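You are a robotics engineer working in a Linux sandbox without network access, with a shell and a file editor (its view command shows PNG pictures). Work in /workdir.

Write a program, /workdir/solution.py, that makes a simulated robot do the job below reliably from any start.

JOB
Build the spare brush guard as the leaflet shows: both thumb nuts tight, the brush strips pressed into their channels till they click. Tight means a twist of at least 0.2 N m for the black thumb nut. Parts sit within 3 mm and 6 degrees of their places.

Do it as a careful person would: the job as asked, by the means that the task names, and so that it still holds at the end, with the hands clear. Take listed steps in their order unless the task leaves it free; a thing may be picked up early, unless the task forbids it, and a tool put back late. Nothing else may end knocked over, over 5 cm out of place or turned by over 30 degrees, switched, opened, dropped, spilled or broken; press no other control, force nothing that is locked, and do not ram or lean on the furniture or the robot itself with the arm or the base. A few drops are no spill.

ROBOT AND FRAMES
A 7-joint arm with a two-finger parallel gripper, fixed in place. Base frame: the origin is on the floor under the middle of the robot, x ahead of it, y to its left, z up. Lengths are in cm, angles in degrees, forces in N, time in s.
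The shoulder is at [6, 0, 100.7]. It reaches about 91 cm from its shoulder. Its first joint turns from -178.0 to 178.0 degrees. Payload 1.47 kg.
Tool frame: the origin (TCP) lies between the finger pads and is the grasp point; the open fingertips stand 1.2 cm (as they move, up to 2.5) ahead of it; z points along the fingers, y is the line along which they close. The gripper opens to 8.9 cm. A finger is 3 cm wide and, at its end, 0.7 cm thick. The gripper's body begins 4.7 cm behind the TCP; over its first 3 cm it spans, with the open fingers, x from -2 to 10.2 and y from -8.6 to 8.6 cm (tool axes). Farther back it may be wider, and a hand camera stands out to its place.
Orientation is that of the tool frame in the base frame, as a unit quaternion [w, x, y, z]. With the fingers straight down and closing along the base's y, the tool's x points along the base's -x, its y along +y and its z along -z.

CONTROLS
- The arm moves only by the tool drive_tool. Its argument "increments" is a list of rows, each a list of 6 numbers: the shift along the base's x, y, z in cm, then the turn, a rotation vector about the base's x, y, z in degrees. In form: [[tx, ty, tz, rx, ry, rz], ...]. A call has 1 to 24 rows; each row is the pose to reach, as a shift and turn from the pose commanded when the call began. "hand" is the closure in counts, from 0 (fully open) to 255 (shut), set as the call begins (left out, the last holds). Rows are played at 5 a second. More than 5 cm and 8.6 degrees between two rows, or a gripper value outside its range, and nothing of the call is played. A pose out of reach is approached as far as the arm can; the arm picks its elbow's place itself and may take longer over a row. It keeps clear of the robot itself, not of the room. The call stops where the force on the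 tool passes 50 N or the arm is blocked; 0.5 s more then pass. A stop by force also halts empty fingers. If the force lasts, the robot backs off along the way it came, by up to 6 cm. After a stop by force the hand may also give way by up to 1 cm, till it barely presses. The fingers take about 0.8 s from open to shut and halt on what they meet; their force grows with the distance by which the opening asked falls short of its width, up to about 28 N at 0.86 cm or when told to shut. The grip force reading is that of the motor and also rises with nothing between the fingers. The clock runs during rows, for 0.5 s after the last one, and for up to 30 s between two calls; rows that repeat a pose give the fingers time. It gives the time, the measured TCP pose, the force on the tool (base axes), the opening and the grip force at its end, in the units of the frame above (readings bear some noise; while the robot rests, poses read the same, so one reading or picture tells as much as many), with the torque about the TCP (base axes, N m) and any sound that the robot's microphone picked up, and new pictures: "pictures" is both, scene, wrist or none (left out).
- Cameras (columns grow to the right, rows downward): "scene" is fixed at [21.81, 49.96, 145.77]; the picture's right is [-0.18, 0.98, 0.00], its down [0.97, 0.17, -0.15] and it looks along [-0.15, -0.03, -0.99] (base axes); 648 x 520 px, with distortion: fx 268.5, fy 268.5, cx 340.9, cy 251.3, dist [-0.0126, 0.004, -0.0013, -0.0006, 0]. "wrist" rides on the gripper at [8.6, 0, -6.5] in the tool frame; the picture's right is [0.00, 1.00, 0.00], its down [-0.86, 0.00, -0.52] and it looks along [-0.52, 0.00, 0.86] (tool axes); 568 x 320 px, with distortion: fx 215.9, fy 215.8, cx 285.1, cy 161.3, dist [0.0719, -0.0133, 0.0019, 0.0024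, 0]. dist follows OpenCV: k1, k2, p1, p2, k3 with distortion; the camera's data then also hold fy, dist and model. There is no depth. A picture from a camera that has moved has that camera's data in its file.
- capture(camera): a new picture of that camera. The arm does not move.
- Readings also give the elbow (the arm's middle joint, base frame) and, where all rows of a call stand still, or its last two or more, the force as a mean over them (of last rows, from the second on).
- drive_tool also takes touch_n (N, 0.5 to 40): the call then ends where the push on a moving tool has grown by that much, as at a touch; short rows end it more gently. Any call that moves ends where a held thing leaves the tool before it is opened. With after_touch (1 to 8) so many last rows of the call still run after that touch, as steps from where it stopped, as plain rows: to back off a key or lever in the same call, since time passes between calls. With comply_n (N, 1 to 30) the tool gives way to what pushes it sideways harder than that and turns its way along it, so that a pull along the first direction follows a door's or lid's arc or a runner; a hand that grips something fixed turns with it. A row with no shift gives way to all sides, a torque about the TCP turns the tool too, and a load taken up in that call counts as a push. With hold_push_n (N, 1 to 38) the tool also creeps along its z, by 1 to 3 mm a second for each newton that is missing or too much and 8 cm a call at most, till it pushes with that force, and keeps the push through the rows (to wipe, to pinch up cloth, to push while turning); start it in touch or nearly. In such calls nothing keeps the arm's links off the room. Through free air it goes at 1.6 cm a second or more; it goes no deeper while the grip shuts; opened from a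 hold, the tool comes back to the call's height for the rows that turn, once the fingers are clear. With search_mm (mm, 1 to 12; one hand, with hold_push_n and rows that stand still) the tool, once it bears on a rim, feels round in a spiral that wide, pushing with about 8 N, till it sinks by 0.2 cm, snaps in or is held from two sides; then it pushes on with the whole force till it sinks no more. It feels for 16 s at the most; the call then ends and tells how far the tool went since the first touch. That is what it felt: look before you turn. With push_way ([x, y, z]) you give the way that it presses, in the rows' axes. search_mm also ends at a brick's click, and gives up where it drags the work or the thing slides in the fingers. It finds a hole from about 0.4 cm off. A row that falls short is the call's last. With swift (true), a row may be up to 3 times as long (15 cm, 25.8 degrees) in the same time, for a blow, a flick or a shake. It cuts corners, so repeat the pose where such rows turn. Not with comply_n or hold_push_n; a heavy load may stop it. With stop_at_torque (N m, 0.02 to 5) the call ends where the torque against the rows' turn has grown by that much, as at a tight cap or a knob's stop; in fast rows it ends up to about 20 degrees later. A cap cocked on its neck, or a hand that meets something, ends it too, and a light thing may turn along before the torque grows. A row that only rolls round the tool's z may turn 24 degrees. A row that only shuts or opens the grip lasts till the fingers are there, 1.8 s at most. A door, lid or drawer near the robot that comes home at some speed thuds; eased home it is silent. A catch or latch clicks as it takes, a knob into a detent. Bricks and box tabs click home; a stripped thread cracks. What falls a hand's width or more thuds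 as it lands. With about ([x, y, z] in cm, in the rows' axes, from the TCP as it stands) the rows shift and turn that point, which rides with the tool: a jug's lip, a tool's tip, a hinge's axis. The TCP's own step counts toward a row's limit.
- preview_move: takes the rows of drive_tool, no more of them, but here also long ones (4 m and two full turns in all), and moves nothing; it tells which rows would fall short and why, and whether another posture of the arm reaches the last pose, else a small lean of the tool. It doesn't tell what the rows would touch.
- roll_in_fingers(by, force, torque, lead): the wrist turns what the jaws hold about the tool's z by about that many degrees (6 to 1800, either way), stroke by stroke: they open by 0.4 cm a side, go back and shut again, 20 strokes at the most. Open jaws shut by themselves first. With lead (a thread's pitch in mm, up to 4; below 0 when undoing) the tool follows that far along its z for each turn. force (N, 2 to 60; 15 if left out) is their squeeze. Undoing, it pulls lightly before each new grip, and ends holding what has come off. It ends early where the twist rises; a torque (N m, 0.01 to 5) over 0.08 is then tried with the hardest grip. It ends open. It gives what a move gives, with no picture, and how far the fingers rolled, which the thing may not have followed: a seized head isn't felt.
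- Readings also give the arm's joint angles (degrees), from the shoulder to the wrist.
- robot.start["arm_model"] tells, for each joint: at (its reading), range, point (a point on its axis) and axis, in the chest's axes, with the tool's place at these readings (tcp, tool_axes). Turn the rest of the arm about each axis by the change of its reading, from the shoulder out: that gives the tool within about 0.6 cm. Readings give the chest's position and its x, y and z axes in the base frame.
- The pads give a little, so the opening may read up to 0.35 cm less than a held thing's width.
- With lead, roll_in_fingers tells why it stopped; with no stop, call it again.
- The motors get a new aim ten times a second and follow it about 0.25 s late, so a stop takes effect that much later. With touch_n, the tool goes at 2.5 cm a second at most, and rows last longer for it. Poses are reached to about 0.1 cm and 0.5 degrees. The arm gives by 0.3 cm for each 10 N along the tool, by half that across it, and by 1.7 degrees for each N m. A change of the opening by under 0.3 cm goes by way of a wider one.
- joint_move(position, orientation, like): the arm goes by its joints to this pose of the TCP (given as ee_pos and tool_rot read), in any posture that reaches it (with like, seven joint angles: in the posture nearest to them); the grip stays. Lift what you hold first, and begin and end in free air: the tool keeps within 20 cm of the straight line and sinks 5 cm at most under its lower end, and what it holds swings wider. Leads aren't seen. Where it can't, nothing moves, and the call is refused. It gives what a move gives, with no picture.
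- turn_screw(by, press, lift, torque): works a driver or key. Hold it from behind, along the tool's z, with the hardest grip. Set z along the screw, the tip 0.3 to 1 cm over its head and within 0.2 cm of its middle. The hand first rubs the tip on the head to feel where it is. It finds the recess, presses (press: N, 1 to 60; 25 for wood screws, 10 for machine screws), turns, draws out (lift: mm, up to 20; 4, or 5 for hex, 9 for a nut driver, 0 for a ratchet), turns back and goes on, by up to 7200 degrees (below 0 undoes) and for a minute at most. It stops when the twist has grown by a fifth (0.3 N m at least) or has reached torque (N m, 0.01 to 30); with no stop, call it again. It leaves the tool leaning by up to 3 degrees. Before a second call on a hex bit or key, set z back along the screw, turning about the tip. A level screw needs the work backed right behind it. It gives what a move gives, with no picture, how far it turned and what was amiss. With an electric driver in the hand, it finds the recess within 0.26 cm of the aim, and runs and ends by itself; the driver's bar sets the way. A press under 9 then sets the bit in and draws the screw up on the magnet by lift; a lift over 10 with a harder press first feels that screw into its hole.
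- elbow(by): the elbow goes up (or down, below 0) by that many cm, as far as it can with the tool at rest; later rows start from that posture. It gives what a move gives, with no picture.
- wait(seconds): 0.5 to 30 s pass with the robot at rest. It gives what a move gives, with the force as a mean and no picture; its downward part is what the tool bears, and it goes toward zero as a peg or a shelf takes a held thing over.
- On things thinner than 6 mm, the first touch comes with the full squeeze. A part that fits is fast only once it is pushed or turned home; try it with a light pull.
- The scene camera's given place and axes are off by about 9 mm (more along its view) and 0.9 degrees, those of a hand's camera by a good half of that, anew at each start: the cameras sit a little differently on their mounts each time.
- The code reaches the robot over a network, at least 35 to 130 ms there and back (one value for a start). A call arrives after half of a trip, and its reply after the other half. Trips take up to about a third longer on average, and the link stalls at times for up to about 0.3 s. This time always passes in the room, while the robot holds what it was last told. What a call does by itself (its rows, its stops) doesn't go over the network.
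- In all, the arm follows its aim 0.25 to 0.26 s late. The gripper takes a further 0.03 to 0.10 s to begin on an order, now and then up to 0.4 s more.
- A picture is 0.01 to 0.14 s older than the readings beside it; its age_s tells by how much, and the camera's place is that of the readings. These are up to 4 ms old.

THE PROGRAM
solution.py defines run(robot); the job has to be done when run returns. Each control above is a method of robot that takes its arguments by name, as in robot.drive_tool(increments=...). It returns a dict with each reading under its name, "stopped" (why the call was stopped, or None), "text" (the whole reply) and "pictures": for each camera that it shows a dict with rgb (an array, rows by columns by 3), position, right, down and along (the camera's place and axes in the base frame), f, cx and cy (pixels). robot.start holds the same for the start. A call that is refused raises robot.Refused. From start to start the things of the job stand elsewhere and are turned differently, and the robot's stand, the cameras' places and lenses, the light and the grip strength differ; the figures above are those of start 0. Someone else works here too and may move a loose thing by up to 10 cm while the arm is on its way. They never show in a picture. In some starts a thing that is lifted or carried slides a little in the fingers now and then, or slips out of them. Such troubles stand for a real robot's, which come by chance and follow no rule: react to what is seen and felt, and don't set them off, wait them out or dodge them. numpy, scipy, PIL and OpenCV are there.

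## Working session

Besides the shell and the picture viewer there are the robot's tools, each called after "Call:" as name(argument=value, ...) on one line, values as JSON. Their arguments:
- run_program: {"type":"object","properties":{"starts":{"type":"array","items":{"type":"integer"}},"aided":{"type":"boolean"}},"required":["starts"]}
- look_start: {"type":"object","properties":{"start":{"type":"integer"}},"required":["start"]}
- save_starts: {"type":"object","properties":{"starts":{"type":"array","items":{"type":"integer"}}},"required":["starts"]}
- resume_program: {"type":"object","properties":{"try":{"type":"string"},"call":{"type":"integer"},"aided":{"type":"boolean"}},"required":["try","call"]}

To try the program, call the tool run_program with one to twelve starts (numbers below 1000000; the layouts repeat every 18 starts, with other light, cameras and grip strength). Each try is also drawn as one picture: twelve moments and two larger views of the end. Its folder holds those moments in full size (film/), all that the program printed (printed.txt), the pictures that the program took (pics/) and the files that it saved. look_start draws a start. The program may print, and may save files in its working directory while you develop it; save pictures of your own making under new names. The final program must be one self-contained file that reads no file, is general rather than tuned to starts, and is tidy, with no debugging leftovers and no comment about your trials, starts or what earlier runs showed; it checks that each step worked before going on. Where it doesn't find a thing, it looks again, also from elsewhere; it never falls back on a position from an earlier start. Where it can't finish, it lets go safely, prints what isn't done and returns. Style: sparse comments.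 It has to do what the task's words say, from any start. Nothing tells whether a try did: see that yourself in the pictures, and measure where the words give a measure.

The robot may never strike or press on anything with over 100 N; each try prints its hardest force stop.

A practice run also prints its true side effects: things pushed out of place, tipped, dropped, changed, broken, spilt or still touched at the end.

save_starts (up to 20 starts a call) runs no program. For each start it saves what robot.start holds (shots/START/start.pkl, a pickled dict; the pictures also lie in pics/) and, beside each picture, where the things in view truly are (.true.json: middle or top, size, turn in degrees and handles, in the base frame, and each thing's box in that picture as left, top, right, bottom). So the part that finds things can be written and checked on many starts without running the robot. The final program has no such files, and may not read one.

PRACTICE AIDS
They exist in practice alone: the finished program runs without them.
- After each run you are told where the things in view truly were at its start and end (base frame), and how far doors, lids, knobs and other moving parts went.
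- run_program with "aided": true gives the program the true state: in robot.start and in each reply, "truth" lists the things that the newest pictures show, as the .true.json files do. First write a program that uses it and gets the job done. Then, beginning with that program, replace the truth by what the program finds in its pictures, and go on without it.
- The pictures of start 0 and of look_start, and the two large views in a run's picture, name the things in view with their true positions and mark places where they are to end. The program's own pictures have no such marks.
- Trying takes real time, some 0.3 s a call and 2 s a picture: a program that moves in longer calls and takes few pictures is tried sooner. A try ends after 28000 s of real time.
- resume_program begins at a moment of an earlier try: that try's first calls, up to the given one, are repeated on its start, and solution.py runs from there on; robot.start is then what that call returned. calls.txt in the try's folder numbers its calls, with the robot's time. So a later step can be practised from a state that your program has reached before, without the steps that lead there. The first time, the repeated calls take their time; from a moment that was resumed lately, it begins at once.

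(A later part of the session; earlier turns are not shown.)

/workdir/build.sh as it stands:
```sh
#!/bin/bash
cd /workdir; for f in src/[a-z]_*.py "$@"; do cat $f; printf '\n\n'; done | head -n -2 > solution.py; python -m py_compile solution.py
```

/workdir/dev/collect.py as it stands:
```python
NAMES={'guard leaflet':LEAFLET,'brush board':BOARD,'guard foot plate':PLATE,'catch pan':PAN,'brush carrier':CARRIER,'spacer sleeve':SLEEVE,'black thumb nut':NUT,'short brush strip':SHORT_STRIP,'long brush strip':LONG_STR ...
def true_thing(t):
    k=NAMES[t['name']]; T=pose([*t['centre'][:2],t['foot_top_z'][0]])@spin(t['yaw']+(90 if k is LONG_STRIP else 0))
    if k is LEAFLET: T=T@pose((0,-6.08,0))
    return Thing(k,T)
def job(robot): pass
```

```bash
cd /workdir && cat src/f_arm.py src/g_bench.py src/h_scout.py
```

```text
# ---------------------------------------------------------------- moving

class Arm:
    """The robot's controls, in terms of poses."""

    def __init__(self, robot):
        self.robot = robot
        self.clicks, self.popped = 0, False
        self.read(robot.start)
        self.aim = self.tool

    def read(self, reply):
        w, x, y, z = reply["tool_rot"]
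        self.reply = reply
        self.tool = pose(reply["ee_pos"], Rotation.from_quat([x, y, z, w]).as_rotvec(degrees=True))
        self.gap = reply["finger_gap"]
        self.joints = reply["joint angles"]
        heard = str(reply.get("heard"))
        self.clicks += "snap" in heard or "click" in heard
        self.popped |= "pop" in heard

    def drive(self, poses, gap=None, picture=False, **options):
        """Plays the poses as rows and tells why they were stopped, or None."""
        poses = np.reshape(poses, (-1, 4, 4))
        if gap is not None:
            options["hand"] = int(np.clip(round(255 * (1 - gap / 8.89)), 0, 255))
        for first in range(0, len(poses), 24):
            part = poses[first:first + 24]
            rows = np.c_[at(part) - at(self.aim), turn_of(part @ inv(self.aim))]
            if picture and first + 24 >= len(poses):
                options["pictures"] = "wrist"
            try:
                self.read(self.robot.drive_tool(increments=np.round(rows, 4).tolist(), **options))
            except self.robot.Refused as refusal:
                raise Trouble(f"a move was refused: {refusal}") from refusal
            stopped = self.reply["stopped"] or ("out of reach" if "out of reach" in self.reply["text"] else None)
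            yielded = "hold_push_n" in options or "comply_n" in options
            self.aim = self.tool if stopped or yielded else part[-1]
            if stopped:
                return stopped
        return None

    def line(self, goal, step, start=None, turn=8.0):
        """Evenly spaced poses up to the goal."""
        start = self.aim if start is None else start
        shift, rotation = at(goal) - at(start), turn_of(goal @ inv(start))
        n = max(1, int(np.ceil(max(norm(shift) / step, norm(rotation) / turn) - 1e-6)))
        share = np.arange(1, n + 1)[:, None] / n
        return nudged(start, share * shift, share * rotation)

    def rise(self, height, step=1.0, **options):
        return self.drive(self.line(raised(self.aim, height), step), **options)

    def roll(self, angle, step, **options):
        angles = np.linspace(0, angle, int(abs(angle) / step) + 2)[1:]
        return self.drive(self.aim @ spin(angles), **options)

    def descend(self, goal, gap=None):
        """Comes down to the goal from straight above it; tells what stopped it, or None."""
        above = raised(goal, 2.0)
        return self.drive(np.vstack([self.line(above, 0.5), self.line(goal, 0.3, above)]), gap, touch_n=4)

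    def feel_in(self, push):
        """Feels for the hole under the held part and pushes it in; the closing touch takes the load off."""
        if not self.drive([self.aim] * 3, hold_push_n=push, search_mm=4, push_way=[0, 0, -1]):
            self.rise(-0.5, 0.1, touch_n=2)

    def follow(self, path, step, **options):
        """Follows a path given in coordinates, gently at both ends."""
        moves = np.diff(path, axis=0)
        effort = np.maximum(norm(moves[:, :3], axis=1) / step, (norm(moves[:, 3:5], axis=1) + abs(moves[:, 5])) / 8.4)
        clock = np.r_[0, np.cumsum(effort + 1e-9)]
        pace = np.r_[0.5, np.ones(max(0, int(np.ceil(clock[-1] - 1.3)))), 0.55, 0.2, 0.05]
        times = np.cumsum(pace) / pace.sum() * clock[-1] if clock[-1] > 0.05 else clock[-1:]
        return self.drive(from_coords(np.stack([np.interp(times, clock, c) for c in path.T], 1)), **options)

    def forward(self, joints):
        """The tool's pose for rows of joint angles."""
        model, chest = self.robot.start["arm_model"], self.robot.start["chest position"]
        T = pose(chest)
        for point, axis, angle in zip(model["point"], model["axis"], (joints - np.array(model["at"])).T):
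            T = T @ pose(point, np.outer(angle, axis)) @ pose(np.negative(point))
        end = pose(model["tcp"])
        end[:3, :3] = np.transpose(model["tool_axes"])
        return T @ end

    def joints_for(self, goal):
        """Joint angles that reach the goal with the elbow up."""
        out = heading(at(goal) - SHOULDER)
        rest = np.array([out, 15, 0, 115, 0, 50, out - to_coords(goal)[5]])
        freedom = np.array([1, 1, 0.1, 1, 0.5, 1, 1])
        joints = rest.copy()
        for _ in range(30):
            T = self.forward(joints + np.vstack([np.zeros(7), np.diag(freedom)]))
            jacobian = np.c_[at(T[1:]) - at(T[0]), turn_of(T[1:] @ inv(T[0]))].T
            error = np.r_[at(goal) - at(T[0]), turn_of(goal @ inv(T[0]))]
            pull = 0.3 * (rest - joints) / freedom
            step = pull + np.linalg.pinv(jacobian) @ (error - jacobian @ pull)
            joints += freedom * step / max(1, abs(step).max() / 20)
        return joints

    def swing(self, goal, joints):
        x, y, z, w = Rotation.from_matrix(goal[:3, :3]).as_quat().tolist()
        try:
            self.read(self.robot.joint_move(position=at(goal).tolist(), orientation=[w, x, y, z], like=joints.tolist()))
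        except self.robot.Refused:
            return
        self.aim = self.tool if self.reply["stopped"] else goal
# ---------------------------------------------------------------- the bench: what lies where, and ways through it

Plan = collections.namedtuple("Plan", "cost part tool grip width play stop")
DETOURS = np.vstack([(0, 0), circle(6, sides=8), circle(13, sides=8)])


def sag(kind):
    """How far a part can slip down and still be held: a strip is caught by its bristles."""
    return 5.0 if kind in STRIPS else 0.0


def skewed(part):
    """Poses into which the closing fingers can tip or turn a part, each with its cost."""
    if part.kind in STRIPS and upright(part.pose):
        return [(3.5, part.pose @ pose(turn=(angle, 0, 0))) for angle in (-7, 7)]
    if part.kind.round and not upright(part.pose):
        return [(25, pose(part.middle, angle * UP) @ pose(-part.middle) @ part.pose) for angle in (-12, 12)]
    return []


class Bench:
    def __init__(self, robot):
        self.arm = Arm(robot)
        self.mount, self.casts = np.eye(4), []
        self.things = []
        self.held, self.in_hand, self.width = None, None, 0.0
        self.area = None
        self.balked = []

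    def all(self, kind):
        return [t for t in self.things if t.kind is kind]

    def relief(self, margin, without=None):
        return Relief([t for t in self.things if t is not without and t is not self.held], margin)

    def reliefs(self, without):
        return [self.relief(margin, without) for margin in (0.15, 0.45, 0.9, 1.6)]

    def snapshot(self):
        return View(self.arm.reply["pictures"]["wrist"], self.arm.gap, self.mount, self.casts)

    def route(self, goal, points, margin):
        a, b = to_coords(self.arm.aim), to_coords(goal)
        twist = a[5] - heading(a[:3] - SHOULDER)
        if abs(twist) > 120 and twist * self.arm.joints[6] > 0:
            a[5] -= 360 * np.sign(twist)
        if norm(b[:2] - a[:2]) < 0.3 and norm(b[3:] - a[3:]) < 2:
            return np.array([a, b])
        options, direct = [], 1.1 * norm((b - a)[:3] * [1, 1, 1.5]) + 12
        reliefs = {penalty: self.relief(share * margin) for penalty, share in ((0, 1), (12, 0.5), (30, 0.15))}
        clutter = self.relief(3)
        nooks = Relief(self.all(LEAFLET), 7), Relief([pan for pan in self.all(PAN) if pan.seat], 2)
        for (penalty, relief), bulge in itertools.product(reliefs.items(), DETOURS):
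            if any(cost < direct + penalty for cost, _ in options):
                break
            length = norm(b[:2] - a[:2]) + 2 * norm(bulge)
            t = np.linspace(0, 1, 3 + int(max(length / 1.2, norm(b[3:] - a[3:]) / 5)))[:, None]
            path = a + t * (b - a)
            path[:, :2] += 4 * t * (1 - t) * bulge
            tools = from_coords(path)
            lift = margin + np.maximum(relief.overlap(apply(tools, points)), relief.overlap(posture(tools)[1]))
            need = path[:, 2] + lift
            need[[0, -1]] = np.maximum(need[[0, -1]], (a[2], b[2]))
            if not self.held:
                arch = np.minimum(np.maximum.accumulate(need), np.maximum.accumulate(need[::-1])[::-1])
                need = np.maximum(path[:, 2], arch)
            apart = np.maximum(abs(np.subtract.outer(range(len(t)), range(len(t)))) - 2, 0)
            path[:, 2] = (need - apart).max(1)
            path = np.vstack([a, path, b])
            steps = norm(np.diff(path[:, :3], axis=0) * [1, 1, 1.5], axis=1)
            cost = steps.sum() + np.minimum(posture(from_coords(path))[0], 300).mean() * 3
            if self.held:
                # A load is kept low, and away from the table's edge and from nooks where a fall would lose it.
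                load = apply(from_coords(path[1:]) @ self.in_hand, self.held.kind.middle)[:, 0]
                cost += steps @ (np.maximum(load[:, 2] - TABLE - 3, 0) / 3 + np.maximum(beyond(self.area, load) + 3, 0)
                                 + np.minimum(clutter.height(load) - TABLE, 6) / 4
                                 + 4 * sum(nook.height(load) > TABLE for nook in nooks))
            options.append((cost + penalty, path))
        return min(options, key=lambda option: option[0])[1]

    def outline(self, gap=None):
        """Points on the hand, while it goes to this opening, and on what it holds."""
        gap = gap or self.arm.gap
        points = hand_points(max(self.arm.gap, gap), min(self.arm.gap, gap))
        if not self.held:
            return points
        drops = np.outer(np.arange(0, sag(self.held.kind) + 1, 2.5), self.arm.aim[2, :3])
        return np.vstack([points, *apply(pose(-drops) @ self.in_hand, self.held.kind.skin)])

    def swing_over(self, goal, points):
        """Goes by the joints to a place over the goal, which also puts the elbow back up."""
        arm, relief = self.arm, self.relief(2.5)
        share = np.linspace(0, 1, 25)[:, None]
        ends = [arm.aim, goal]
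        lifts = np.array([max(0.0, relief.overlap(apply(T, points)) + 2.6) for T in ends])
        for _ in range(4):
            start, end = raised(np.array(ends), lifts)
            if not np.isfinite(posture(end[None])[0][0]):
                return
            if lifts[0] > 0.3:
                if arm.drive(arm.line(start, 3.0)):
                    return
                ends[0], lifts[0] = start, 0
            joints = arm.joints_for(end)
            overlap = relief.overlap(apply(arm.forward(arm.joints + share * (joints - arm.joints)), points)) + 2.0
            if overlap.max() <= 0:
                return arm.swing(end, joints)
            worst = share[overlap.argmax(), 0]
            lifts += min(overlap.max() + 1, 6) * np.minimum([2 - 2 * worst, 2 * worst], 1)

    def travel(self, goal, gap=None, picture=True):
        arm, points = self.arm, self.outline(gap)
        far = norm(at(goal)[:2] - at(arm.aim)[:2]) > 5 or norm(turn_of(goal @ inv(arm.aim))) > 25
        if far and not self.held:
            self.swing_over(goal, points)
        lift = self.relief(0.5).overlap(apply(arm.aim, points)) + 0.5
        if gap and abs(gap - arm.gap) > 0.2 and lift > 0:
            arm.rise(min(lift, 12), 2.0)
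        for _ in range(2):
            path = self.route(goal, points, 1.1 if self.held else 2.0)
            stopped = arm.follow(path, 2.0 if self.held else 4.0, gap=gap, picture=picture)
            if not stopped:
                return self.snapshot() if picture else None
            if stopped != "out of reach":
                break
            self.swing_over(goal, points)
        raise Trouble(f"the arm was stopped on its way: {stopped}")

    def look(self, target, distance, twist=None, tilt=10.0):
        """Looks at the target from above; twist is where the camera should stand, 0 being the far side."""
        target = np.asarray(target, float)
        out = heading(target - SHOULDER)
        if twist is None:
            twist = to_coords(self.arm.aim)[5] - out
        twists, tilts, further = grid(np.arange(-150, 151, 10), tilt + span(30, 10), (0, 4, 9)).T
        tools = spin(out + twists) @ DOWN @ pose(turn=np.outer(20 - tilts, (0, 1, 0)))
        sight = np.array([-np.sin(np.radians(20)), 0, np.cos(np.radians(20))])
        ahead = at(CAMERA) + np.outer(distance + further, sight)
        tools = pose(target - rotate(tools, ahead[:, None])[:, 0]) @ tools
        strain, limbs = posture(tools)
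        cost = strain / 2 + abs(twists - twist) / 25 + abs(tilts - tilt) / 10 + further / 3
        gap = None if self.held else 8.9
        points, relief = self.outline(gap), self.relief(2.5)
        for i in np.argsort(cost)[:np.isfinite(cost).sum()]:
            hand = np.vstack([apply(tools[i], points), limbs[i]])
            if relief.overlap(hand) < -2.6 and hand[:, 2].min() > TABLE + 9:
                return self.travel(tools[i], gap)
        raise Trouble("there is no room to look")

    def free_spots(self, part):
        """Level, roomy places to put a part down, the best first."""
        low, high, radius = self.area.min(0), self.area.max(0), part.kind.radius
        places = grid(np.arange(low[0], high[0]), np.arange(low[1], high[1]))
        ground = self.relief(0, part).height(places[:, None] + circle(radius + 0.5)).min(1)
        rises = [self.relief(radius + margin, part).height(places) - ground for margin in (1, 3, 7, 12)]
        cost = (np.minimum(rises, 8).T @ (50, 2, 0.5, 0.3) + abs(norm(places - SHOULDER[:2], axis=1) - 52) / 5
                + norm(places - part.middle[:2], axis=1) / 7 + np.maximum(beyond(self.area, places) + 5, 0) ** 2 / 3)
        order = np.argsort(cost)[:150]
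        return thinned(np.c_[places, ground][order], 5)[:3]

    def plan(self, part, goal, dearest, play):
        """How to take a part to its goal; where no one grip serves, by way of a stop to grip it anew.

        Only grips that cost less than dearest are tried, with the fingers opened by play beyond the part."""
        kind, reliefs = part.kind, self.reliefs(part)
        chosen, thorough = kind.grip_costs < dearest, dearest > 4
        grips, widths = kind.grips[chosen], kind.widths[chosen]

        def ease(T):
            cost, tools, lift = holds(kind, T, reliefs, grips, widths, play)
            take = np.where(lift > 0, np.inf, cost) + kind.grip_costs[chosen]
            put = np.where(lift > (0.65 if kind.round else 0.15), np.inf, cost + 8 * lift)
            return take, put.min(0), tools

        skews = [(0, part.pose)] + (skewed(part) if thorough else [])
        takes, _, tools = zip(*(ease(T) for _, T in skews))
        take, tools = np.vstack([t + cost for t, (cost, _) in zip(takes, skews)]), np.vstack(tools)
        for tool in self.balked:
            take += 20 * ((abs(tools - tool) * [4, 4, 4, 1]).max((2, 3)) < 1)
        stops, onward = [None], ease(goal)[1][None]
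        for spot in self.free_spots(part) if thorough else ():
            if (take + onward.min(0)).min() < (25 if len(stops) == 1 else 90):
                break
            out = heading(spot - SHOULDER)
            rests = [pose(spot) @ spin(out + yaw) @ rest for rest in kind.rests[:3]
                     for yaw in ((0,) if kind.round and upright(rest) else range(0, 360, 60))]
            takes, puts = np.array([(t.min(0), p + 15) for t, p, _ in map(ease, rests)]).swapaxes(0, 1)
            via = onward
            for _ in range(3):
                via = np.vstack([onward, puts + (takes + via.min(0)).min(1, keepdims=True)])
            stops, onward = stops + rests, via
        cost = take + onward.min(0)
        best = np.unravel_index(cost.argmin(), cost.shape)
        stop = stops[onward[:, best[1]].argmin()]
        return Plan(cost[best], part, tools[best], grips[best[1]], widths[best[1]], play, stop)
# ---------------------------------------------------------------- keeping track of the things

class Scout(Bench):
    def missing(self, kind):
        return kind.number - len(self.all(kind))

    def add(self, thing, score):
        loose = thing.kind.loose
        if score < (0.52 if loose else 0.45) or loose and any(t.kind.loose and thing.clashes(t) for t in self.things):
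            return
        self.things.append(thing)
        if thing.kind is LEAFLET:
            self.things.append(Thing(WALL, thing.pose))
        points = apply(thing.pose, thing.kind.hull)
        self.area = hull_of(points if self.area is None else np.vstack([self.area, points[:, :2]]))

    def add_best(self, found, views):
        for thing, score, weight in sorted(found, key=lambda f: -f[2]):
            plausible = thing.kind in STRIPS or weight > (18 if thing.kind.round and score < 0.7 else 0)
            if plausible and self.missing(thing.kind):
                self.add(turned_right(thing, views, self.things) if thing.kind is BOARD else thing, score)

    def discover(self, views, kinds=KINDS):
        """Adds what the pictures show of the missing things."""
        for kind in kinds:
            for strip in [strip for board in self.all(BOARD) for strip in in_pockets(board)]:
                if strip.kind is kind and self.missing(kind):
                    self.add(strip, 0.1 + likeness(strip, views, self.things, freedom(), [1.5]))
            if kind.colour and self.missing(kind):
                ground = self.relief(0).ground()
                places = [p for p in patches(kind, views, self.things) if ground.height(p) < TABLE + 5
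                          and norm(p - SHOULDER[:2]) < 95 and (self.area is None or beyond(self.area, p) < 35)]
                found = [recognise([kind], p, ground.height(p), views, self.things) for p in places[:5]]
                self.add_best(found, views)
        small = [kind for kind in kinds if kind.round and self.missing(kind)]
        if small:
            ground = self.relief(0).ground()
            places = lumps(views, self.things, hull_of((self.area[:, None] + circle(13)).reshape(-1, 2)))
            places = [p for p in places if all(norm(t.middle[:2] - p) > 1.6 for t in self.things if t.kind.round)]
            found = [recognise([SLEEVE, NUT], p, ground.height(p), views, self.things) for p in places[:14]]
            self.add_best(found, views)

    def overview(self, headings):
        if abs(heading(at(self.arm.tool) - SHOULDER) - headings[-1]) < np.ptp(headings) / 2:
            headings = headings[::-1]
        return [self.travel(pose(SHOULDER) @ spin(h) @ pose((45, 0, 11)) @ DOWN @ pose(turn=(0, 37, 0)), 8.9)
                for h in headings]

    def survey(self):
        """Finds the things, and the camera's true mount from pictures of the foot plate."""
        for headings in ((20, 45, 70), (5, 30, 55, 80), (-10, 15, 40, 65, 90)):
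            self.things, self.area, self.mount[:] = [], None, np.eye(4)
            views = self.overview(headings)
            for view in np.roll(views, -(len(views) // 2)):
                self.discover([view], [LEAFLET, PLATE])
            if self.missing(LEAFLET) or self.missing(PLATE):
                continue
            plate = self.all(PLATE)[0]
            close = [self.look(at(plate.pose) + UP, 21, *way) for way in ((40, -20), (115, 20), (-20, 5), (-115, 20))]
            views += close
            fit([plate], views, [freedom(2, 0.05, 0, 5)], self.things, (12, 9, 6, 4, 3, 2, 1.5, 1.5), calibrate=True)
            if min(likeness(plate, [view], self.things, freedom(), [1.5]) for view in close) > 0.6:
                break
        else:
            raise Trouble("the foot plate and the leaflet were not found")
        leaflet = self.all(LEAFLET)[0]
        likeness(leaflet, views, self.things, freedom(1, yaw=3), WIDE)
        self.all(WALL)[0].pose = leaflet.pose
        self.discover(views, [BOARD, CARRIER, PAN])
        for board in self.all(BOARD):
            views += [self.look(apply(board.pose, place)[0], 26, *way)
                      for place, *way in (((-5, -7, 0), -20, -10), ((10, 0, 0), -70, 10), ((0, 13, 0), -40, 0))]
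            likeness(board, views, self.things, freedom(0.5, yaw=2))
        self.discover(views)

    def still_there(self, thing, views):
        """Brings the thing's pose up to date if the pictures show it about where it was."""
        before = thing.pose
        if thing.kind in STRIPS and any(norm(at(strip.pose) - at(before)) < 0.5
                                        for board in self.all(BOARD) for strip in in_pockets(board)):
            return colour_share(thing, views, self.things) > 0.5
        leeway = freedom(0.5, yaw=0 if thing.kind.round and upright(before) else 4)
        tries = []
        for reaches, doubt in ((NARROW, 0), (WIDE, 0.03)):
            tries.append((likeness(thing, views, self.things, leeway, reaches) - doubt, thing.pose))
            thing.pose = before
        score, best = max(tries, key=lambda t: t[0])
        if score > 0.48:
            thing.pose = best
        return score > 0.48

    def locate_guard(self, views):
        """Brings the foot plate and all that is built on it up to date; tells whether it was seen."""
        guard = self.all(PLATE) + [t for t in self.things if t.seat]
        top = next((t for t in guard if t.kind is CARRIER), guard[0])
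        before = top.pose
        if not self.still_there(top, views):
            others = [t for t in self.things if t not in guard]
            found = [recognise([top.kind], p, before[2, 3], views, others) for p in patches(top.kind, views)[:3]]
            found = [(weight, thing.pose) for thing, score, weight in found if score > 0.5 and weight > 15]
            if not found:
                return False
            top.pose = max(found, key=lambda f: f[0])[1]
        for thing in guard:
            if thing is not top:
                thing.pose = top.pose @ inv(before) @ thing.pose
        return True

    def find_guard(self, views):
        """As locate_guard, but looks from higher up where these pictures do not show it."""
        place = at(self.all(PLATE)[0].pose)
        if not (self.locate_guard(views) or self.locate_guard([self.look(place, 32, twist) for twist in (None, 0)])):
            raise Trouble("the foot plate is not where it was")

    def rescan(self, place):
        """Looks at a place from three sides, forgets what has gone from there and adds what is new."""
        views = [self.look((*place[:2], TABLE + 1), 28, *way) for way in ((-70, 10), (0, -15), (70, 10))]
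        self.locate_guard(views)
        for thing in [t for t in self.things if (t.kind.loose or t.kind is BOARD) and not t.seat]:
            near = best_views(views, thing.middle, [t for t in self.things if t is not thing], 3)
            reach = 15 if thing.kind.round or len(near) < 2 else 26
            if near and norm(thing.middle[:2] - place[:2]) < reach and not self.still_there(thing, near):
                self.things.remove(thing)
        self.discover(views)

    def search(self, kind):
        """Looks over the whole table, nearest places first, till one more of the kind is found."""
        low, high = self.area.min(0), self.area.max(0)
        places = grid(np.arange(low[0], high[0], 2), np.arange(low[1], high[1], 2))
        places = places[beyond(self.area, places) < -3]
        lacking = self.missing(kind)
        for place in thinned(places[np.argsort(norm(places - at(self.arm.tool)[:2], axis=1))], 17):
            self.rescan(place)
            if self.missing(kind) < lacking:
                return
        raise Trouble(f"a {kind.name} was not found")
```

```bash
cd /workdir && cat src/i_builder.py src/j_job.py
```

```text
# ---------------------------------------------------------------- handling parts

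class Handler(Scout):
    def goal(self, seat):
        return raised(self.all(PLATE)[0].pose @ seat.pose, seat.loose)

    def choose(self, parts, seat):
        for *limits, enough in ((4, 1.0, 9), (NOOK, 1.0, np.inf), (np.inf, 0.5, np.inf)):
            plan = min((self.plan(part, self.goal(seat), *limits) for part in parts), key=lambda p: p.cost)
            if plan.cost < enough:
                break
        return plan

    def way_out(self, part):
        """A shift toward open space for a part on level ground, and the tool's pose with its fingertips on the part."""
        relief, kind = self.relief(0.2, part), part.kind
        top = np.r_[part.middle[:2], part.heights[1] + fingertip(0)]
        tools = pose(top) @ spin(heading(top - SHOULDER) + np.array(sorted(span(120, 15), key=abs))) @ DOWN
        body, hand = apply(part.pose, kind.skin), hand_points(0)
        shifts = np.vstack([np.c_[circle(far, sides=16), np.zeros(16)] for far in (1.2, 2.5, 5, 7.5)])
        around = np.vstack([circle(kind.radius + far, *top[:2]) for far in (0, 2, 4, 7)])
        crowding = np.minimum(relief.height(around + shifts[:, None, :2]) - TABLE, 8).mean(1)
        for shift in shifts[np.argsort(crowding + np.maximum(beyond(self.area, top + shifts) + kind.radius, 0))]:
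            steps = np.linspace(0, 1, 12)[:, None, None] * shift
            climb = relief.overlap(body + steps).clip(0)
            if np.ptp(relief.height(top + steps)) > 0.1 or climb.max() > climb[0] + 0.3:
                continue
            for tool, strain, limbs in zip(tools, *posture(tools)):
                if strain < 9 and relief.overlap(np.vstack([apply(tool, hand), limbs]) + steps).max() < -0.5:
                    return shift, tool
        raise Trouble(f"the {kind.name} lies where the fingers cannot get at it")

    def drag_clear(self, part):
        arm = self.arm
        try:
            shift, tool = self.way_out(part)
            self.travel(raised(tool, 3), 0.01, picture=False)
        finally:
            self.things.remove(part)
        if arm.rise(part.middle[2] - part.heights[1] - 3, 0.3, touch_n=2.5):
            arm.drive(arm.line(nudged(arm.aim, shift), 0.4), hold_push_n=3)
        arm.rise(3)

    def holding(self):
        return -0.4 < self.arm.gap - self.width < 0.35

    def check_grip(self):
        if not self.holding():
            raise Trouble(f"the {self.held.kind.name} is not in the fingers")

    def pick(self, plan, seat):
        arm, part = self.arm, plan.part
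        for _ in range(3):
            if np.isinf(plan.cost):
                self.drag_clear(part)
                raise Trouble(f"there is no room to grip the {part.kind.name}")
            before, opening = part.pose, min(plan.width + 2.5, 8.9)
            rise = np.clip(self.relief(0.3).overlap(apply(plan.tool, hand_points(opening, 0))) + 1.5, 4, 12)
            above = raised(plan.tool, rise)
            if not self.still_there(part, [self.travel(above, opening)]):
                self.rescan(part.middle)
                if part not in self.things:
                    raise Trouble(f"the {part.kind.name} is not where it was")
            if abs(apply(part.pose, part.kind.hull) - apply(before, part.kind.hull)).max() < 0.3:
                break
            plan = self.choose([part], seat)
        else:
            raise Trouble(f"the {part.kind.name} does not lie still")
        if norm(at(arm.aim) - at(above)) > 0.1:
            self.travel(above, opening, picture=False)
        tool = part.pose @ inv(before) @ plan.tool
        if arm.descend(tool, plan.width + plan.play):
            self.balked.append(tool)
            arm.rise(2.0)
            raise Trouble(f"the fingers met something beside the {part.kind.name}")
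        arm.drive(arm.aim, 0)
        self.held, self.width = part, plan.width
        self.in_hand = pose(at(inv(arm.tool) @ tool) * [1, 0, 1]) @ inv(plan.grip)
        self.check_grip()
        arm.rise(1.2, 0.6)
        self.check_grip()
        return plan

    def see_in_hand(self, view):
        """Measures how the held part has slid or swung between the pads; a strip, seen end on, does not show that."""
        self.check_grip()
        part, (x, y, z) = self.held, view.tool[:3, :3].T
        part.pose = view.tool @ self.in_hand
        lever = at(part.pose) - at(view.tool) - z * (fingertip(self.width) - 0.5)
        loose = 0.0 if part.kind.round else 1.0
        shifts = [np.r_[way, 0, 0, 0] for way in (0.03 * x, 0.05 * y, 0.3 * UP)]
        turns = [np.r_[np.cross(np.radians(way), lever), way] for way in (2 * loose * x, 2 * y, loose * z)]
        leeway = np.transpose(shifts + turns)
        plain = upright(part.pose) and part.kind not in STRIPS
        if plain and likeness(part, [view], self.things, leeway, WIDE[1:]) > 0.5:
            self.in_hand = inv(view.tool) @ part.pose
        part.pose = view.tool @ self.in_hand

    def tool_for(self, *targets):
        """The easiest target for the held part, the tool's pose there, and how far above it the fingers have to stop."""
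        reliefs = self.reliefs(self.held)
        ways = [holds(self.held.kind, T, reliefs, inv(self.in_hand)[None], [self.width]) for T in targets]
        cost, tools, lift = (np.concatenate(a)[:, 0] for a in zip(*ways))
        cost = cost + np.where(lift > 0.9, np.inf, 8 * lift) + norm(turn_of(tools @ inv(self.arm.aim)), axis=1) / 60
        best = cost.argmin()
        if not np.isfinite(cost[best]):
            raise Trouble(f"there is no room to put the {self.held.kind.name} down")
        return tools[best] @ self.in_hand, tools[best], lift[best]

    def let_go(self, T, seat=None):
        part, self.held = self.held, None
        part.pose, part.seat = T, seat
        self.arm.drive(self.arm.aim, max(self.width, self.arm.gap) + 1.0)
        self.arm.rise(np.ptp(part.heights) + 1.2)

    def put_down(self, *targets):
        slack = 1.2 + sag(self.held.kind)
        target, tool, lift = self.tool_for(*targets)
        self.see_in_hand(self.travel(raised(tool, lift + slack)))
        target, tool, lift = self.tool_for(target)
        self.travel(raised(tool, lift + slack), picture=False)
        self.arm.rise(-slack - 0.1, 0.2, touch_n=2.5)
        self.let_go(target)

    def set_aside(self):
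        """Puts the held part on a free spot, the right way up if the grip allows."""
        part = self.held
        part.pose = self.arm.tool @ self.in_hand
        spots = [pose(spot) @ spin(yaw) for spot in self.free_spots(part) for yaw in range(0, 360, 45)]
        for rest in part.kind.rests:
            try:
                target = self.tool_for(*(spots @ rest))[0]
            except Trouble:
                continue
            return self.put_down(target)
        raise Trouble(f"there is no room to put the {part.kind.name} down")

    def line_up(self, seat):
        """Brings the held part over its seat; gives the tool's pose for the seat and the lift that the fingers need."""
        target, tool, _ = self.tool_for(self.goal(seat))
        way_round = inv(self.goal(seat)) @ target
        for _ in range(4):
            view = self.travel(raised(tool, seat.entry - seat.loose + 1.3 + sag(seat.kind)))
            self.see_in_hand(view)
            self.find_guard([view])
            before, tool = tool, self.goal(seat) @ way_round @ inv(self.in_hand)
            if (norm(at(tool) - at(before)) < 0.6 and norm(turn_of(tool @ inv(before))) < 4
                    and norm(at(self.arm.tool) - at(view.tool)) < 1):
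                points = hand_points(self.width + 1.0, self.width)
                return tool, np.clip(self.relief(0.15).overlap(apply(tool, points)) + 0.1, 0, 1)
            target, tool, _ = self.tool_for(self.goal(seat))
            way_round = inv(self.goal(seat)) @ target
        raise Trouble(f"the {seat.kind.name} could not be lined up")

    def press(self, height):
        """Goes down to this height as far as light pushes take the tool; tells by how much it falls short."""
        arm, before = self.arm, np.inf
        while 0.15 < (short := at(arm.tool)[2] - height) < before - 0.12:
            before = short
            arm.rise(-short - 0.15, 0.15, touch_n=3.5)
            self.check_grip()
        return short

    def insert(self, seat):
        """Tells whether the held part went home: a strip by its click, the others by their depth."""
        arm = self.arm
        tool, lift = self.line_up(seat)
        above, bottom, clicks = arm.aim, at(tool)[2] + lift, arm.clicks
        arm.drive(arm.line(raised(tool, max(seat.entry - seat.loose, lift) + 0.4), 0.3), touch_n=3)
        short = self.press(bottom)
        if seat.kind in STRIPS:
            if arm.clicks == clicks and short < 4:
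                arm.feel_in(25)
            home = arm.clicks > clicks
        else:
            if short > 0.25:
                arm.feel_in(8)
                short = self.press(bottom)
            home = short < 0.3
        if not home:
            self.check_grip()
            arm.rise(at(above)[2] - at(arm.tool)[2], 0.4, touch_n=15)
        return home

    def press_again(self, strip):
        """Pushes a fitted strip down once more; tells whether the fingers found it."""
        arm, plan = self.arm, self.choose([strip], strip.seat)
        hold = inv(strip.pose) @ plan.tool
        self.find_guard([self.travel(raised(plan.tool, 7), plan.width + 2.5)])
        stopped = arm.descend(strip.pose @ hold, plan.width + 1.0) or arm.drive(arm.aim, 0)
        found = not stopped and abs(arm.gap - plan.width) < 0.35
        if found:
            arm.feel_in(25)
        arm.drive(arm.aim, plan.width + 1.0)
        arm.rise(7)
        return found

    def room_to_turn(self, nut):
        """The tool's pose on the nut where the longest free stroke begins, and the angle of that stroke."""
        centre = at(self.goal(nut.seat)) + UP * (1.05 - nut.seat.loose + fingertip(KNURL))
        tools = pose(centre) @ spin(heading(centre - SHOULDER) + span(155, 5)) @ DOWN
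        strain, limbs = posture(tools)
        points = hand_points(KNURL + 0.9, KNURL)
        clear = np.isfinite(strain) & (self.relief(0.1, nut).overlap(apply(tools, points)) < 0)
        for high in (limbs, apply(tools, points[points[:, 2] < 0])):
            clear &= self.relief(0.6, nut).overlap(high) < 0
        free = np.flatnonzero(clear)
        stroke = max(np.split(free, np.flatnonzero(np.diff(free) > 1) + 1), key=len)
        if len(stroke) < 6:
            raise Trouble("there is no room to turn the thumb nut")
        return tools[stroke[-1]], 5.0 * np.ptp(stroke)

    def stroke(self, nut, sweep):
        """Grips the nut, turns it, lets go and turns back; tells whether the twist stopped it at the thread's end."""
        arm, start = self.arm, self.arm.aim
        arm.drive(start, 0)
        if abs(arm.gap - KNURL) > 0.35:
            arm.drive(start, KNURL + 0.9)
            raise Trouble("the thumb nut is not between the fingers")
        # The twist that ends a stroke has a margin, which is given up if the pads slip before it is reached.
        twist = TIGHT + (0.06 if nut.turned < THREAD + 450 else 0.02)
        stopped = arm.roll(sweep, 23 if nut.turned + sweep < THREAD - 200 else 12, stop_at_torque=twist)
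        turned = (heading((inv(start) @ arm.aim)[:3, 0]) + 30) % 360 - 30
        nut.turned += turned
        centred = nudged(start, np.multiply(arm.reply["ft_force"], (0.008, 0.008, 0)))
        arm.drive(centred @ spin(turned), KNURL + 0.9)
        if arm.roll(-turned, 23) or (stopped and "torque" not in stopped):
            raise Trouble("the hand met something while it turned the thumb nut")
        return bool(stopped) and nut.turned > THREAD - 450

    def tighten(self, nut):
        """Turns the nut down; tells whether it has twice stood the full twist."""
        stops = 0
        for _ in range(4):
            start, sweep = self.room_to_turn(nut)
            before = at(self.goal(nut.seat))
            self.find_guard([self.travel(raised(start, 3.5), KNURL + 0.9)])
            start = nudged(start, at(self.goal(nut.seat)) - before)
            if norm(at(raised(start, 3.5)) - at(self.arm.tool)) > 0.8:
                continue
            try:
                if self.arm.descend(start):
                    raise Trouble("the fingers met something beside the thumb nut")
                for _ in range(int(np.ceil(1350 / sweep))):
                    stops += self.stroke(nut, sweep)
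                    if stops == 2:
                        return True
            finally:
                self.arm.rise(3.5)
        return False
# ---------------------------------------------------------------- the job

class Builder(Handler):
    def __init__(self, robot):
        super().__init__(robot)
        self.done, self.jolted, self.doubts = [], [], []

    def sits(self, part):
        """Measures from two sides, and in doubt from two more, whether the part sits in its place."""
        views = []
        for ways in (((-50, 25), (50, 25)), ((110, 30), (0, -10))):
            views += [self.look(at(self.goal(part.seat)) + UP, 20, *way) for way in ways]
            self.find_guard(views)
            part.pose = wanted = self.all(PLATE)[0].pose @ part.seat.pose
            score = likeness(part, views, self.things, freedom(0.2, 0.3, 2, 0 if part.kind.round else 2), (5, 3, 2, 1.5))
            off = part.middle - apply(wanted, part.kind.middle)[0]
            turned = norm(turn_of(part.pose @ inv(wanted)))
            part.pose = wanted
            if score > 0.45 and max(norm(off[:2]), abs(off[2])) < 0.3 and turned < 6:
                return True
        return False

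    def finish(self, part):
        seat, fast = part.seat, part.kind in STRIPS
        if part.kind is NUT:
            fast = self.tighten(part)
        elif part in self.jolted:
            fast = self.press_again(part)
        if not self.sits(part):
            if not fast:
                part.seat, part.turned = None, 0.0
                raise Trouble(f"the {part.kind.name} does not sit in its place")
            self.doubts.append(f"a {part.kind.name} is fast, but was not seen to sit in its place")
        elif part.kind is NUT and not fast:
            self.doubts.append("a thumb nut is turned down, but the pads slipped before it was felt to be tight")
        self.done.append(seat)

    def fill(self, seat):
        """Takes the next step toward filling the seat."""
        part = next((t for t in self.things if t.seat is seat), self.held)
        loose = [t for t in self.all(seat.kind) if not t.seat]
        if self.held:
            if any(self.insert(seat) for _ in range(1 if part.kind in STRIPS else 2)):
                return self.let_go(self.goal(seat), seat)
            self.set_aside()
            if part.kind in STRIPS:
                self.things.remove(part)
            raise Trouble(f"the {part.kind.name} did not go home")
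        if part:
            self.finish(part)
        elif loose:
            plan = self.pick(self.choose(loose, seat), seat)
            if plan.stop is not None:
                self.put_down(plan.stop)
        else:
            self.search(seat.kind)

    def recover(self, regrip):
        part = self.held
        if part and not self.holding():
            self.let_go(self.arm.tool @ self.in_hand)
            self.things.remove(part)
        elif part and regrip:
            self.set_aside()
        self.rescan(at(self.arm.tool))

    def check_strips(self):
        """After the pop of a strip coming loose, no strip counts as done."""
        if self.arm.popped and not self.held:
            self.arm.popped = False
            self.jolted = [t for t in self.things if t.seat and t.kind in STRIPS]
            self.done = [seat for seat in self.done if seat.kind not in STRIPS]
            raise Trouble("a brush strip came loose")

    def left(self):
        return [seat for seat in SEATS if seat not in self.done]

    def build(self):
        self.survey()
        steps, failures, upset = collections.Counter(), collections.Counter(), False
        while self.left():
            seat = self.left()[0]
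            steps[seat] += 1
            if steps[seat] > 5 * PATIENCE:
                raise Trouble(f"the {seat.kind.name} could not be got into a grip that fits")
            try:
                if upset:
                    self.recover(regrip=failures[seat] % 2 == 0)
                upset = False
                self.fill(seat)
                self.check_strips()
            except Trouble:
                failures[seat] += 1
                upset = not upset or bool(self.held)
                if failures[seat] > PATIENCE:
                    raise

    def leave(self):
        """Puts down what is held and takes the hand clear of everything."""
        try:
            if self.held and self.holding():
                self.set_aside()
        except Trouble:
            self.arm.rise(TABLE - at(self.arm.tool)[2], 0.4, touch_n=3)
        if self.held:
            self.let_go(self.arm.tool @ self.in_hand)
        self.arm.rise(max(1.0, TABLE + 24 - at(self.arm.tool)[2]), 2.0)


def run(robot):
    builder = Builder(robot)
    try:
        builder.build()
    except Trouble as trouble:
        print(f"Stopped, because {trouble}. Not done: {', '.join(seat.kind.name for seat in builder.left())}.")
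    builder.leave()
    for doubt in builder.doubts:
        print(f"Not sure: {doubt}.")
    if not builder.left() and not builder.doubts:
        print("The brush guard is built.")
```

```bash
cd /workdir && ./build.sh && wc -l solution.py && grep -n "open(\|pickle\|truth" solution.py; cat dev/t45.py; cat dev/data.py | head -120
```

```text
1620 solution.py
from data import *
R=Replay(39,96)
calls=[s['call'] for s in R.S if s['tag']=='view' and 176<s['call']<=292]
for i in range(0,len(calls)-2):
    c=calls[i+2]
    if c not in (183,189,195,201,207,213,223,229,235,292) and not any(s['call']==c and s['tag']=='fill' for s in R.S): continue
    b=R.at(c); b.things=[t for t in b.things if t.kind is not LONG_STRIP]
    b.discover(R.views(b,calls[i],c))
    print(c,[(t.middle,t.pose[:3,2],heading(t.pose[:3,0])) for t in b.all(LONG_STRIP)])
import glob,pickle,sys,types
import numpy as np
np.set_printoptions(precision=2,suppress=True,linewidth=190)
for f in sorted(glob.glob('/workdir/src/[a-z]_*.py')): exec(compile(open(f).read(),f,'exec'))
exec(open('/workdir/dev/collect.py').read().split('def job')[0])
SETS={int(f.split('start')[1].split('/')[0]):f for f in sorted(glob.glob('/workdir/runs/01[2-4]_start*/log.pkl'))}
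def load(i,mount=None):
    L=[];note=None
    for k,(_,_,o) in enumerate(pickle.load(open(SETS.get(i,i),'rb'))):
        note=o['note'] or note; o['call']=k
        if o['pictures']: o['note']=note; note=None; L.append(o)
    mount=np.eye(4) if mount is None else mount
    casts=[]; V=[View(o['pictures']['wrist'],o['finger_gap'],mount,casts) for o in L]
    T={}
    for o,v in zip(L,V):
        v.o=o
        for t in o.get('truth',[]):
            if t['name'] in NAMES and not any(k[0]==t['name'] and norm(np.subtract(k[1],t['centre']))<.5 for k in T):
                T[(t['name'],tuple(t['centre']))]=th=true_thing(t); th.true=t
    return V,list(T.values())
def draw(v,things,s=3,others=(),crop=None):
    im=cv2.resize((255*(v.rgb[...,::-1]/255)**.75).astype('uint8'),None,fx=s,fy=s,interpolation=cv2.INTER_CUBIC)
    for t in things:
        P,uv,n,_=v.edges(t.kind,t.pose,[o for o in others if o is not t and o.kind is not LEAFLET])
        if not len(P): continue
        m=v.nearest_edges(uv,n,1.5)
        for p,d in zip(uv,m): cv2.circle(im,tuple(np.int32(((p+.5)*s-.5)*16)),14,(0,255,0) if abs(d)<.9 else (0,0,255),-1,cv2.LINE_AA,4)
    if crop:
        c=(v.project(things[0].middle)+.5)*s; im=cv2.warpAffine(im,np.array([[1,0,crop[0]//2-int(c[0])],[0,1,crop[1]//2-int(c[1])]],float),crop)
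    return im
def tile(A,cols,labels=None,out='a'):
    A=list(A)
    for a,l in zip(A,labels or []): cv2.putText(a,str(l),(2,12),0,.42,(0,255,255))
    while len(A)%cols: A.append(A[0]*0)
    cv2.imwrite(f'/workdir/pics/{out}.png',np.vstack([np.hstack(A[i:i+cols]) for i in range(0,len(A),cols)]))
def err(t,T0): return np.r_[at(t.pose)-at(T0),turn_of(t.pose@inv(T0))[2]]
def loadcal(i):
    M=pickle.load(open('/workdir/data/mounts.pkl','rb'))[i]
    V,T=load(i,M[0])
    for t,P in zip(T,M[1]): t.pose=P
    return V,T
exec(open('/workdir/dev/recorder.py').read().split('RESUME = None')[0])
class Replay:
    def __init__(s,run,start):
        s.dir=glob.glob(f'/workdir/runs/*{run}_start{start}')[0]; s.L=pickle.load(open(s.dir+'/log.pkl','rb')); s.S=pickle.load(open(s.dir+'/states.pkl','rb')); s.casts=[colour_cast(np.float32(o['pictures']['wrist']['rgb'])) for _,_,o in s.L[1:40] if o['pictures']]
    def at(s,call,tag=None):
        st=[x for x in s.S if x['call']<=call and tag in(None,x['tag'])]; st=[x for x in st if x['call']==st[-1]['call']][0]
        class R: start={**s.L[0][2],**s.L[st['call']][2]}
        b=Builder(R); Traced.restore(b,st); b.casts=list(s.casts); b.note=lambda *a:print(*map(_fmt,a)); return b
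    def views(s,b,lo,hi=None):
        V=[]
        for k in range(lo,(hi or lo)+1):
            o=s.L[k][2]
            if o['pictures']: V.append(View(o['pictures']['wrist'],o['finger_gap'],b.mount,b.casts)); V[-1].o=o; V[-1].call=k
        return V
```

Call:
run_program(starts=[201,214])

```text
start 201: the program ran to its end; ended at 673 s after 363 calls; force stops 0; side effects: none; picture: runs/041_start201/film.png
truly, at the start (base frame, cm): guard foot plate middle [27.2, 46.5, 76.6], turned -122.0 degrees; catch pan middle [9.0, 49.9, 74.8], turned -74.0 degrees; spacer sleeve middle [45.6, 16.2, 75.6], turned -142.0 degrees; spacer sleeve middle [38.9, 26.3, 75.6], turned 109.0 degrees; spacer sleeve middle [33.5, 29.5, 75.0], turned -90.0 degrees; spacer sleeve middle [59.1, 33.4, 74.9], turned -49.0 degrees; brush carrier middle [14.2, 63.7, 74.7], turned -40.0 degrees; black thumb nut middle [20.7, 33.5, 74.8], turned 0.0 degrees; black thumb nut middle [43.2, 10.0, 74.8], turned 127.0 degrees; long brush strip middle [52.3, 33.6, 77.9], turned -136.0 degrees; short brush strip middle [47.4, 31.0, 77.9], turned -46.0 degrees; short brush strip middle [55.1, 23.1, 77.9], turned -46.0 degrees; guard leaflet middle [46.4, 56.2, 88.7], turned -47.0 degrees; brush board middle [49.5, 25.3, 74.6], turned -46.0 degrees
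truly, at the end (base frame, cm): guard foot plate middle [27.3, 46.4, 76.6], turned -122.0 degrees; catch pan middle [27.2, 46.4, 76.0], turned -123.0 degrees; brush carrier middle [27.2, 46.3, 77.9], turned -122.0 degrees; black thumb nut middle [27.0, 38.5, 78.6], turned 11.0 degrees; black thumb nut middle [34.3, 50.0, 78.6], turned -159.0 degrees; long brush strip middle [29.3, 49.6, 81.2], turned -122.0 degrees; short brush strip middle [23.7, 48.5, 81.2], turned 58.0 degrees; short brush strip middle [30.7, 44.1, 81.2], turned 58.0 degrees; guard leaflet middle [46.4, 56.2, 88.7], turned -47.0 degrees; brush board middle [49.5, 25.3, 74.6], turned -46.0 degrees
truly, parts that move: sample box left side turns from 90 (shut) to 0 (open) degrees: 0 at the start, 0 to 0 on the way, 0 at the end; sample box left front ear turns from 90 (shut) to 0 (open) degrees: -0 at the start, -0 to -0 on the way, -0 at the end
The brush guard is built.

start 214: the program ran to its end; ended at 569 s after 281 calls; force stops 0; side effects: none; picture: runs/041_start214/film.png
truly, at the start (base frame, cm): guard foot plate middle [35.7, 35.2, 76.6], turned -131.0 degrees; catch pan middle [9.5, 51.7, 74.8], turned -38.0 degrees; spacer sleeve middle [19.1, 35.2, 75.0], turned -38.0 degrees; spacer sleeve middle [58.3, 23.2, 75.6], turned 94.0 degrees; spacer sleeve middle [48.0, 7.2, 75.6], turned 172.0 degrees; spacer sleeve middle [67.8, 22.3, 75.0], turned 76.0 degrees; brush carrier middle [23.2, 55.8, 74.7], turned -47.0 degrees; black thumb nut middle [40.0, 14.1, 75.4], turned -82.0 degrees; black thumb nut middle [55.4, 6.7, 74.8], turned -111.0 degrees; long brush strip middle [50.4, 28.1, 77.9], turned -133.0 degrees; short brush strip middle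 [45.7, 25.3, 77.9], turned -43.0 degrees; short brush strip middle [53.7, 17.8, 77.9], turned -43.0 degrees; brush board middle [48.0, 19.7, 74.6], turned -43.0 degrees; guard leaflet middle [44.8, 56.6, 88.7], turned -44.0 degrees
truly, at the end (base frame, cm): guard foot plate middle [35.6, 35.1, 76.6], turned -132.0 degrees; catch pan middle [35.6, 35.1, 76.0], turned 48.0 degrees; brush carrier middle [35.6, 35.2, 77.9], turned -132.0 degrees; black thumb nut middle [43.2, 37.5, 78.6], turned -109.0 degrees; black thumb nut middle [34.1, 27.4, 78.6], turned -121.0 degrees; long brush strip middle [38.2, 38.1, 81.2], turned -132.0 degrees; short brush strip middle [32.5, 37.9, 81.2], turned 48.0 degrees; short brush strip middle [38.6, 32.4, 81.2], turned 48.0 degrees; guard leaflet middle [44.8, 56.6, 88.7], turned -44.0 degrees; brush board middle [48.0, 19.7, 74.6], turned -43.0 degrees
truly, parts that move: sample box left back ear turns from 90 (shut) to 0 (open) degrees: 0 at the start, 0 to 0 on the way, 0 at the end; sample box left side turns from 90 (shut) to 0 (open) degrees: 0 at the start, 0 to 0 on the way, 0 at the end; sample box left lid wing turns from 90 (shut) to 0 (open) degrees: 0 at the start, 0 to 0 on the way, 0 at the end
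The brush guard is built.
```

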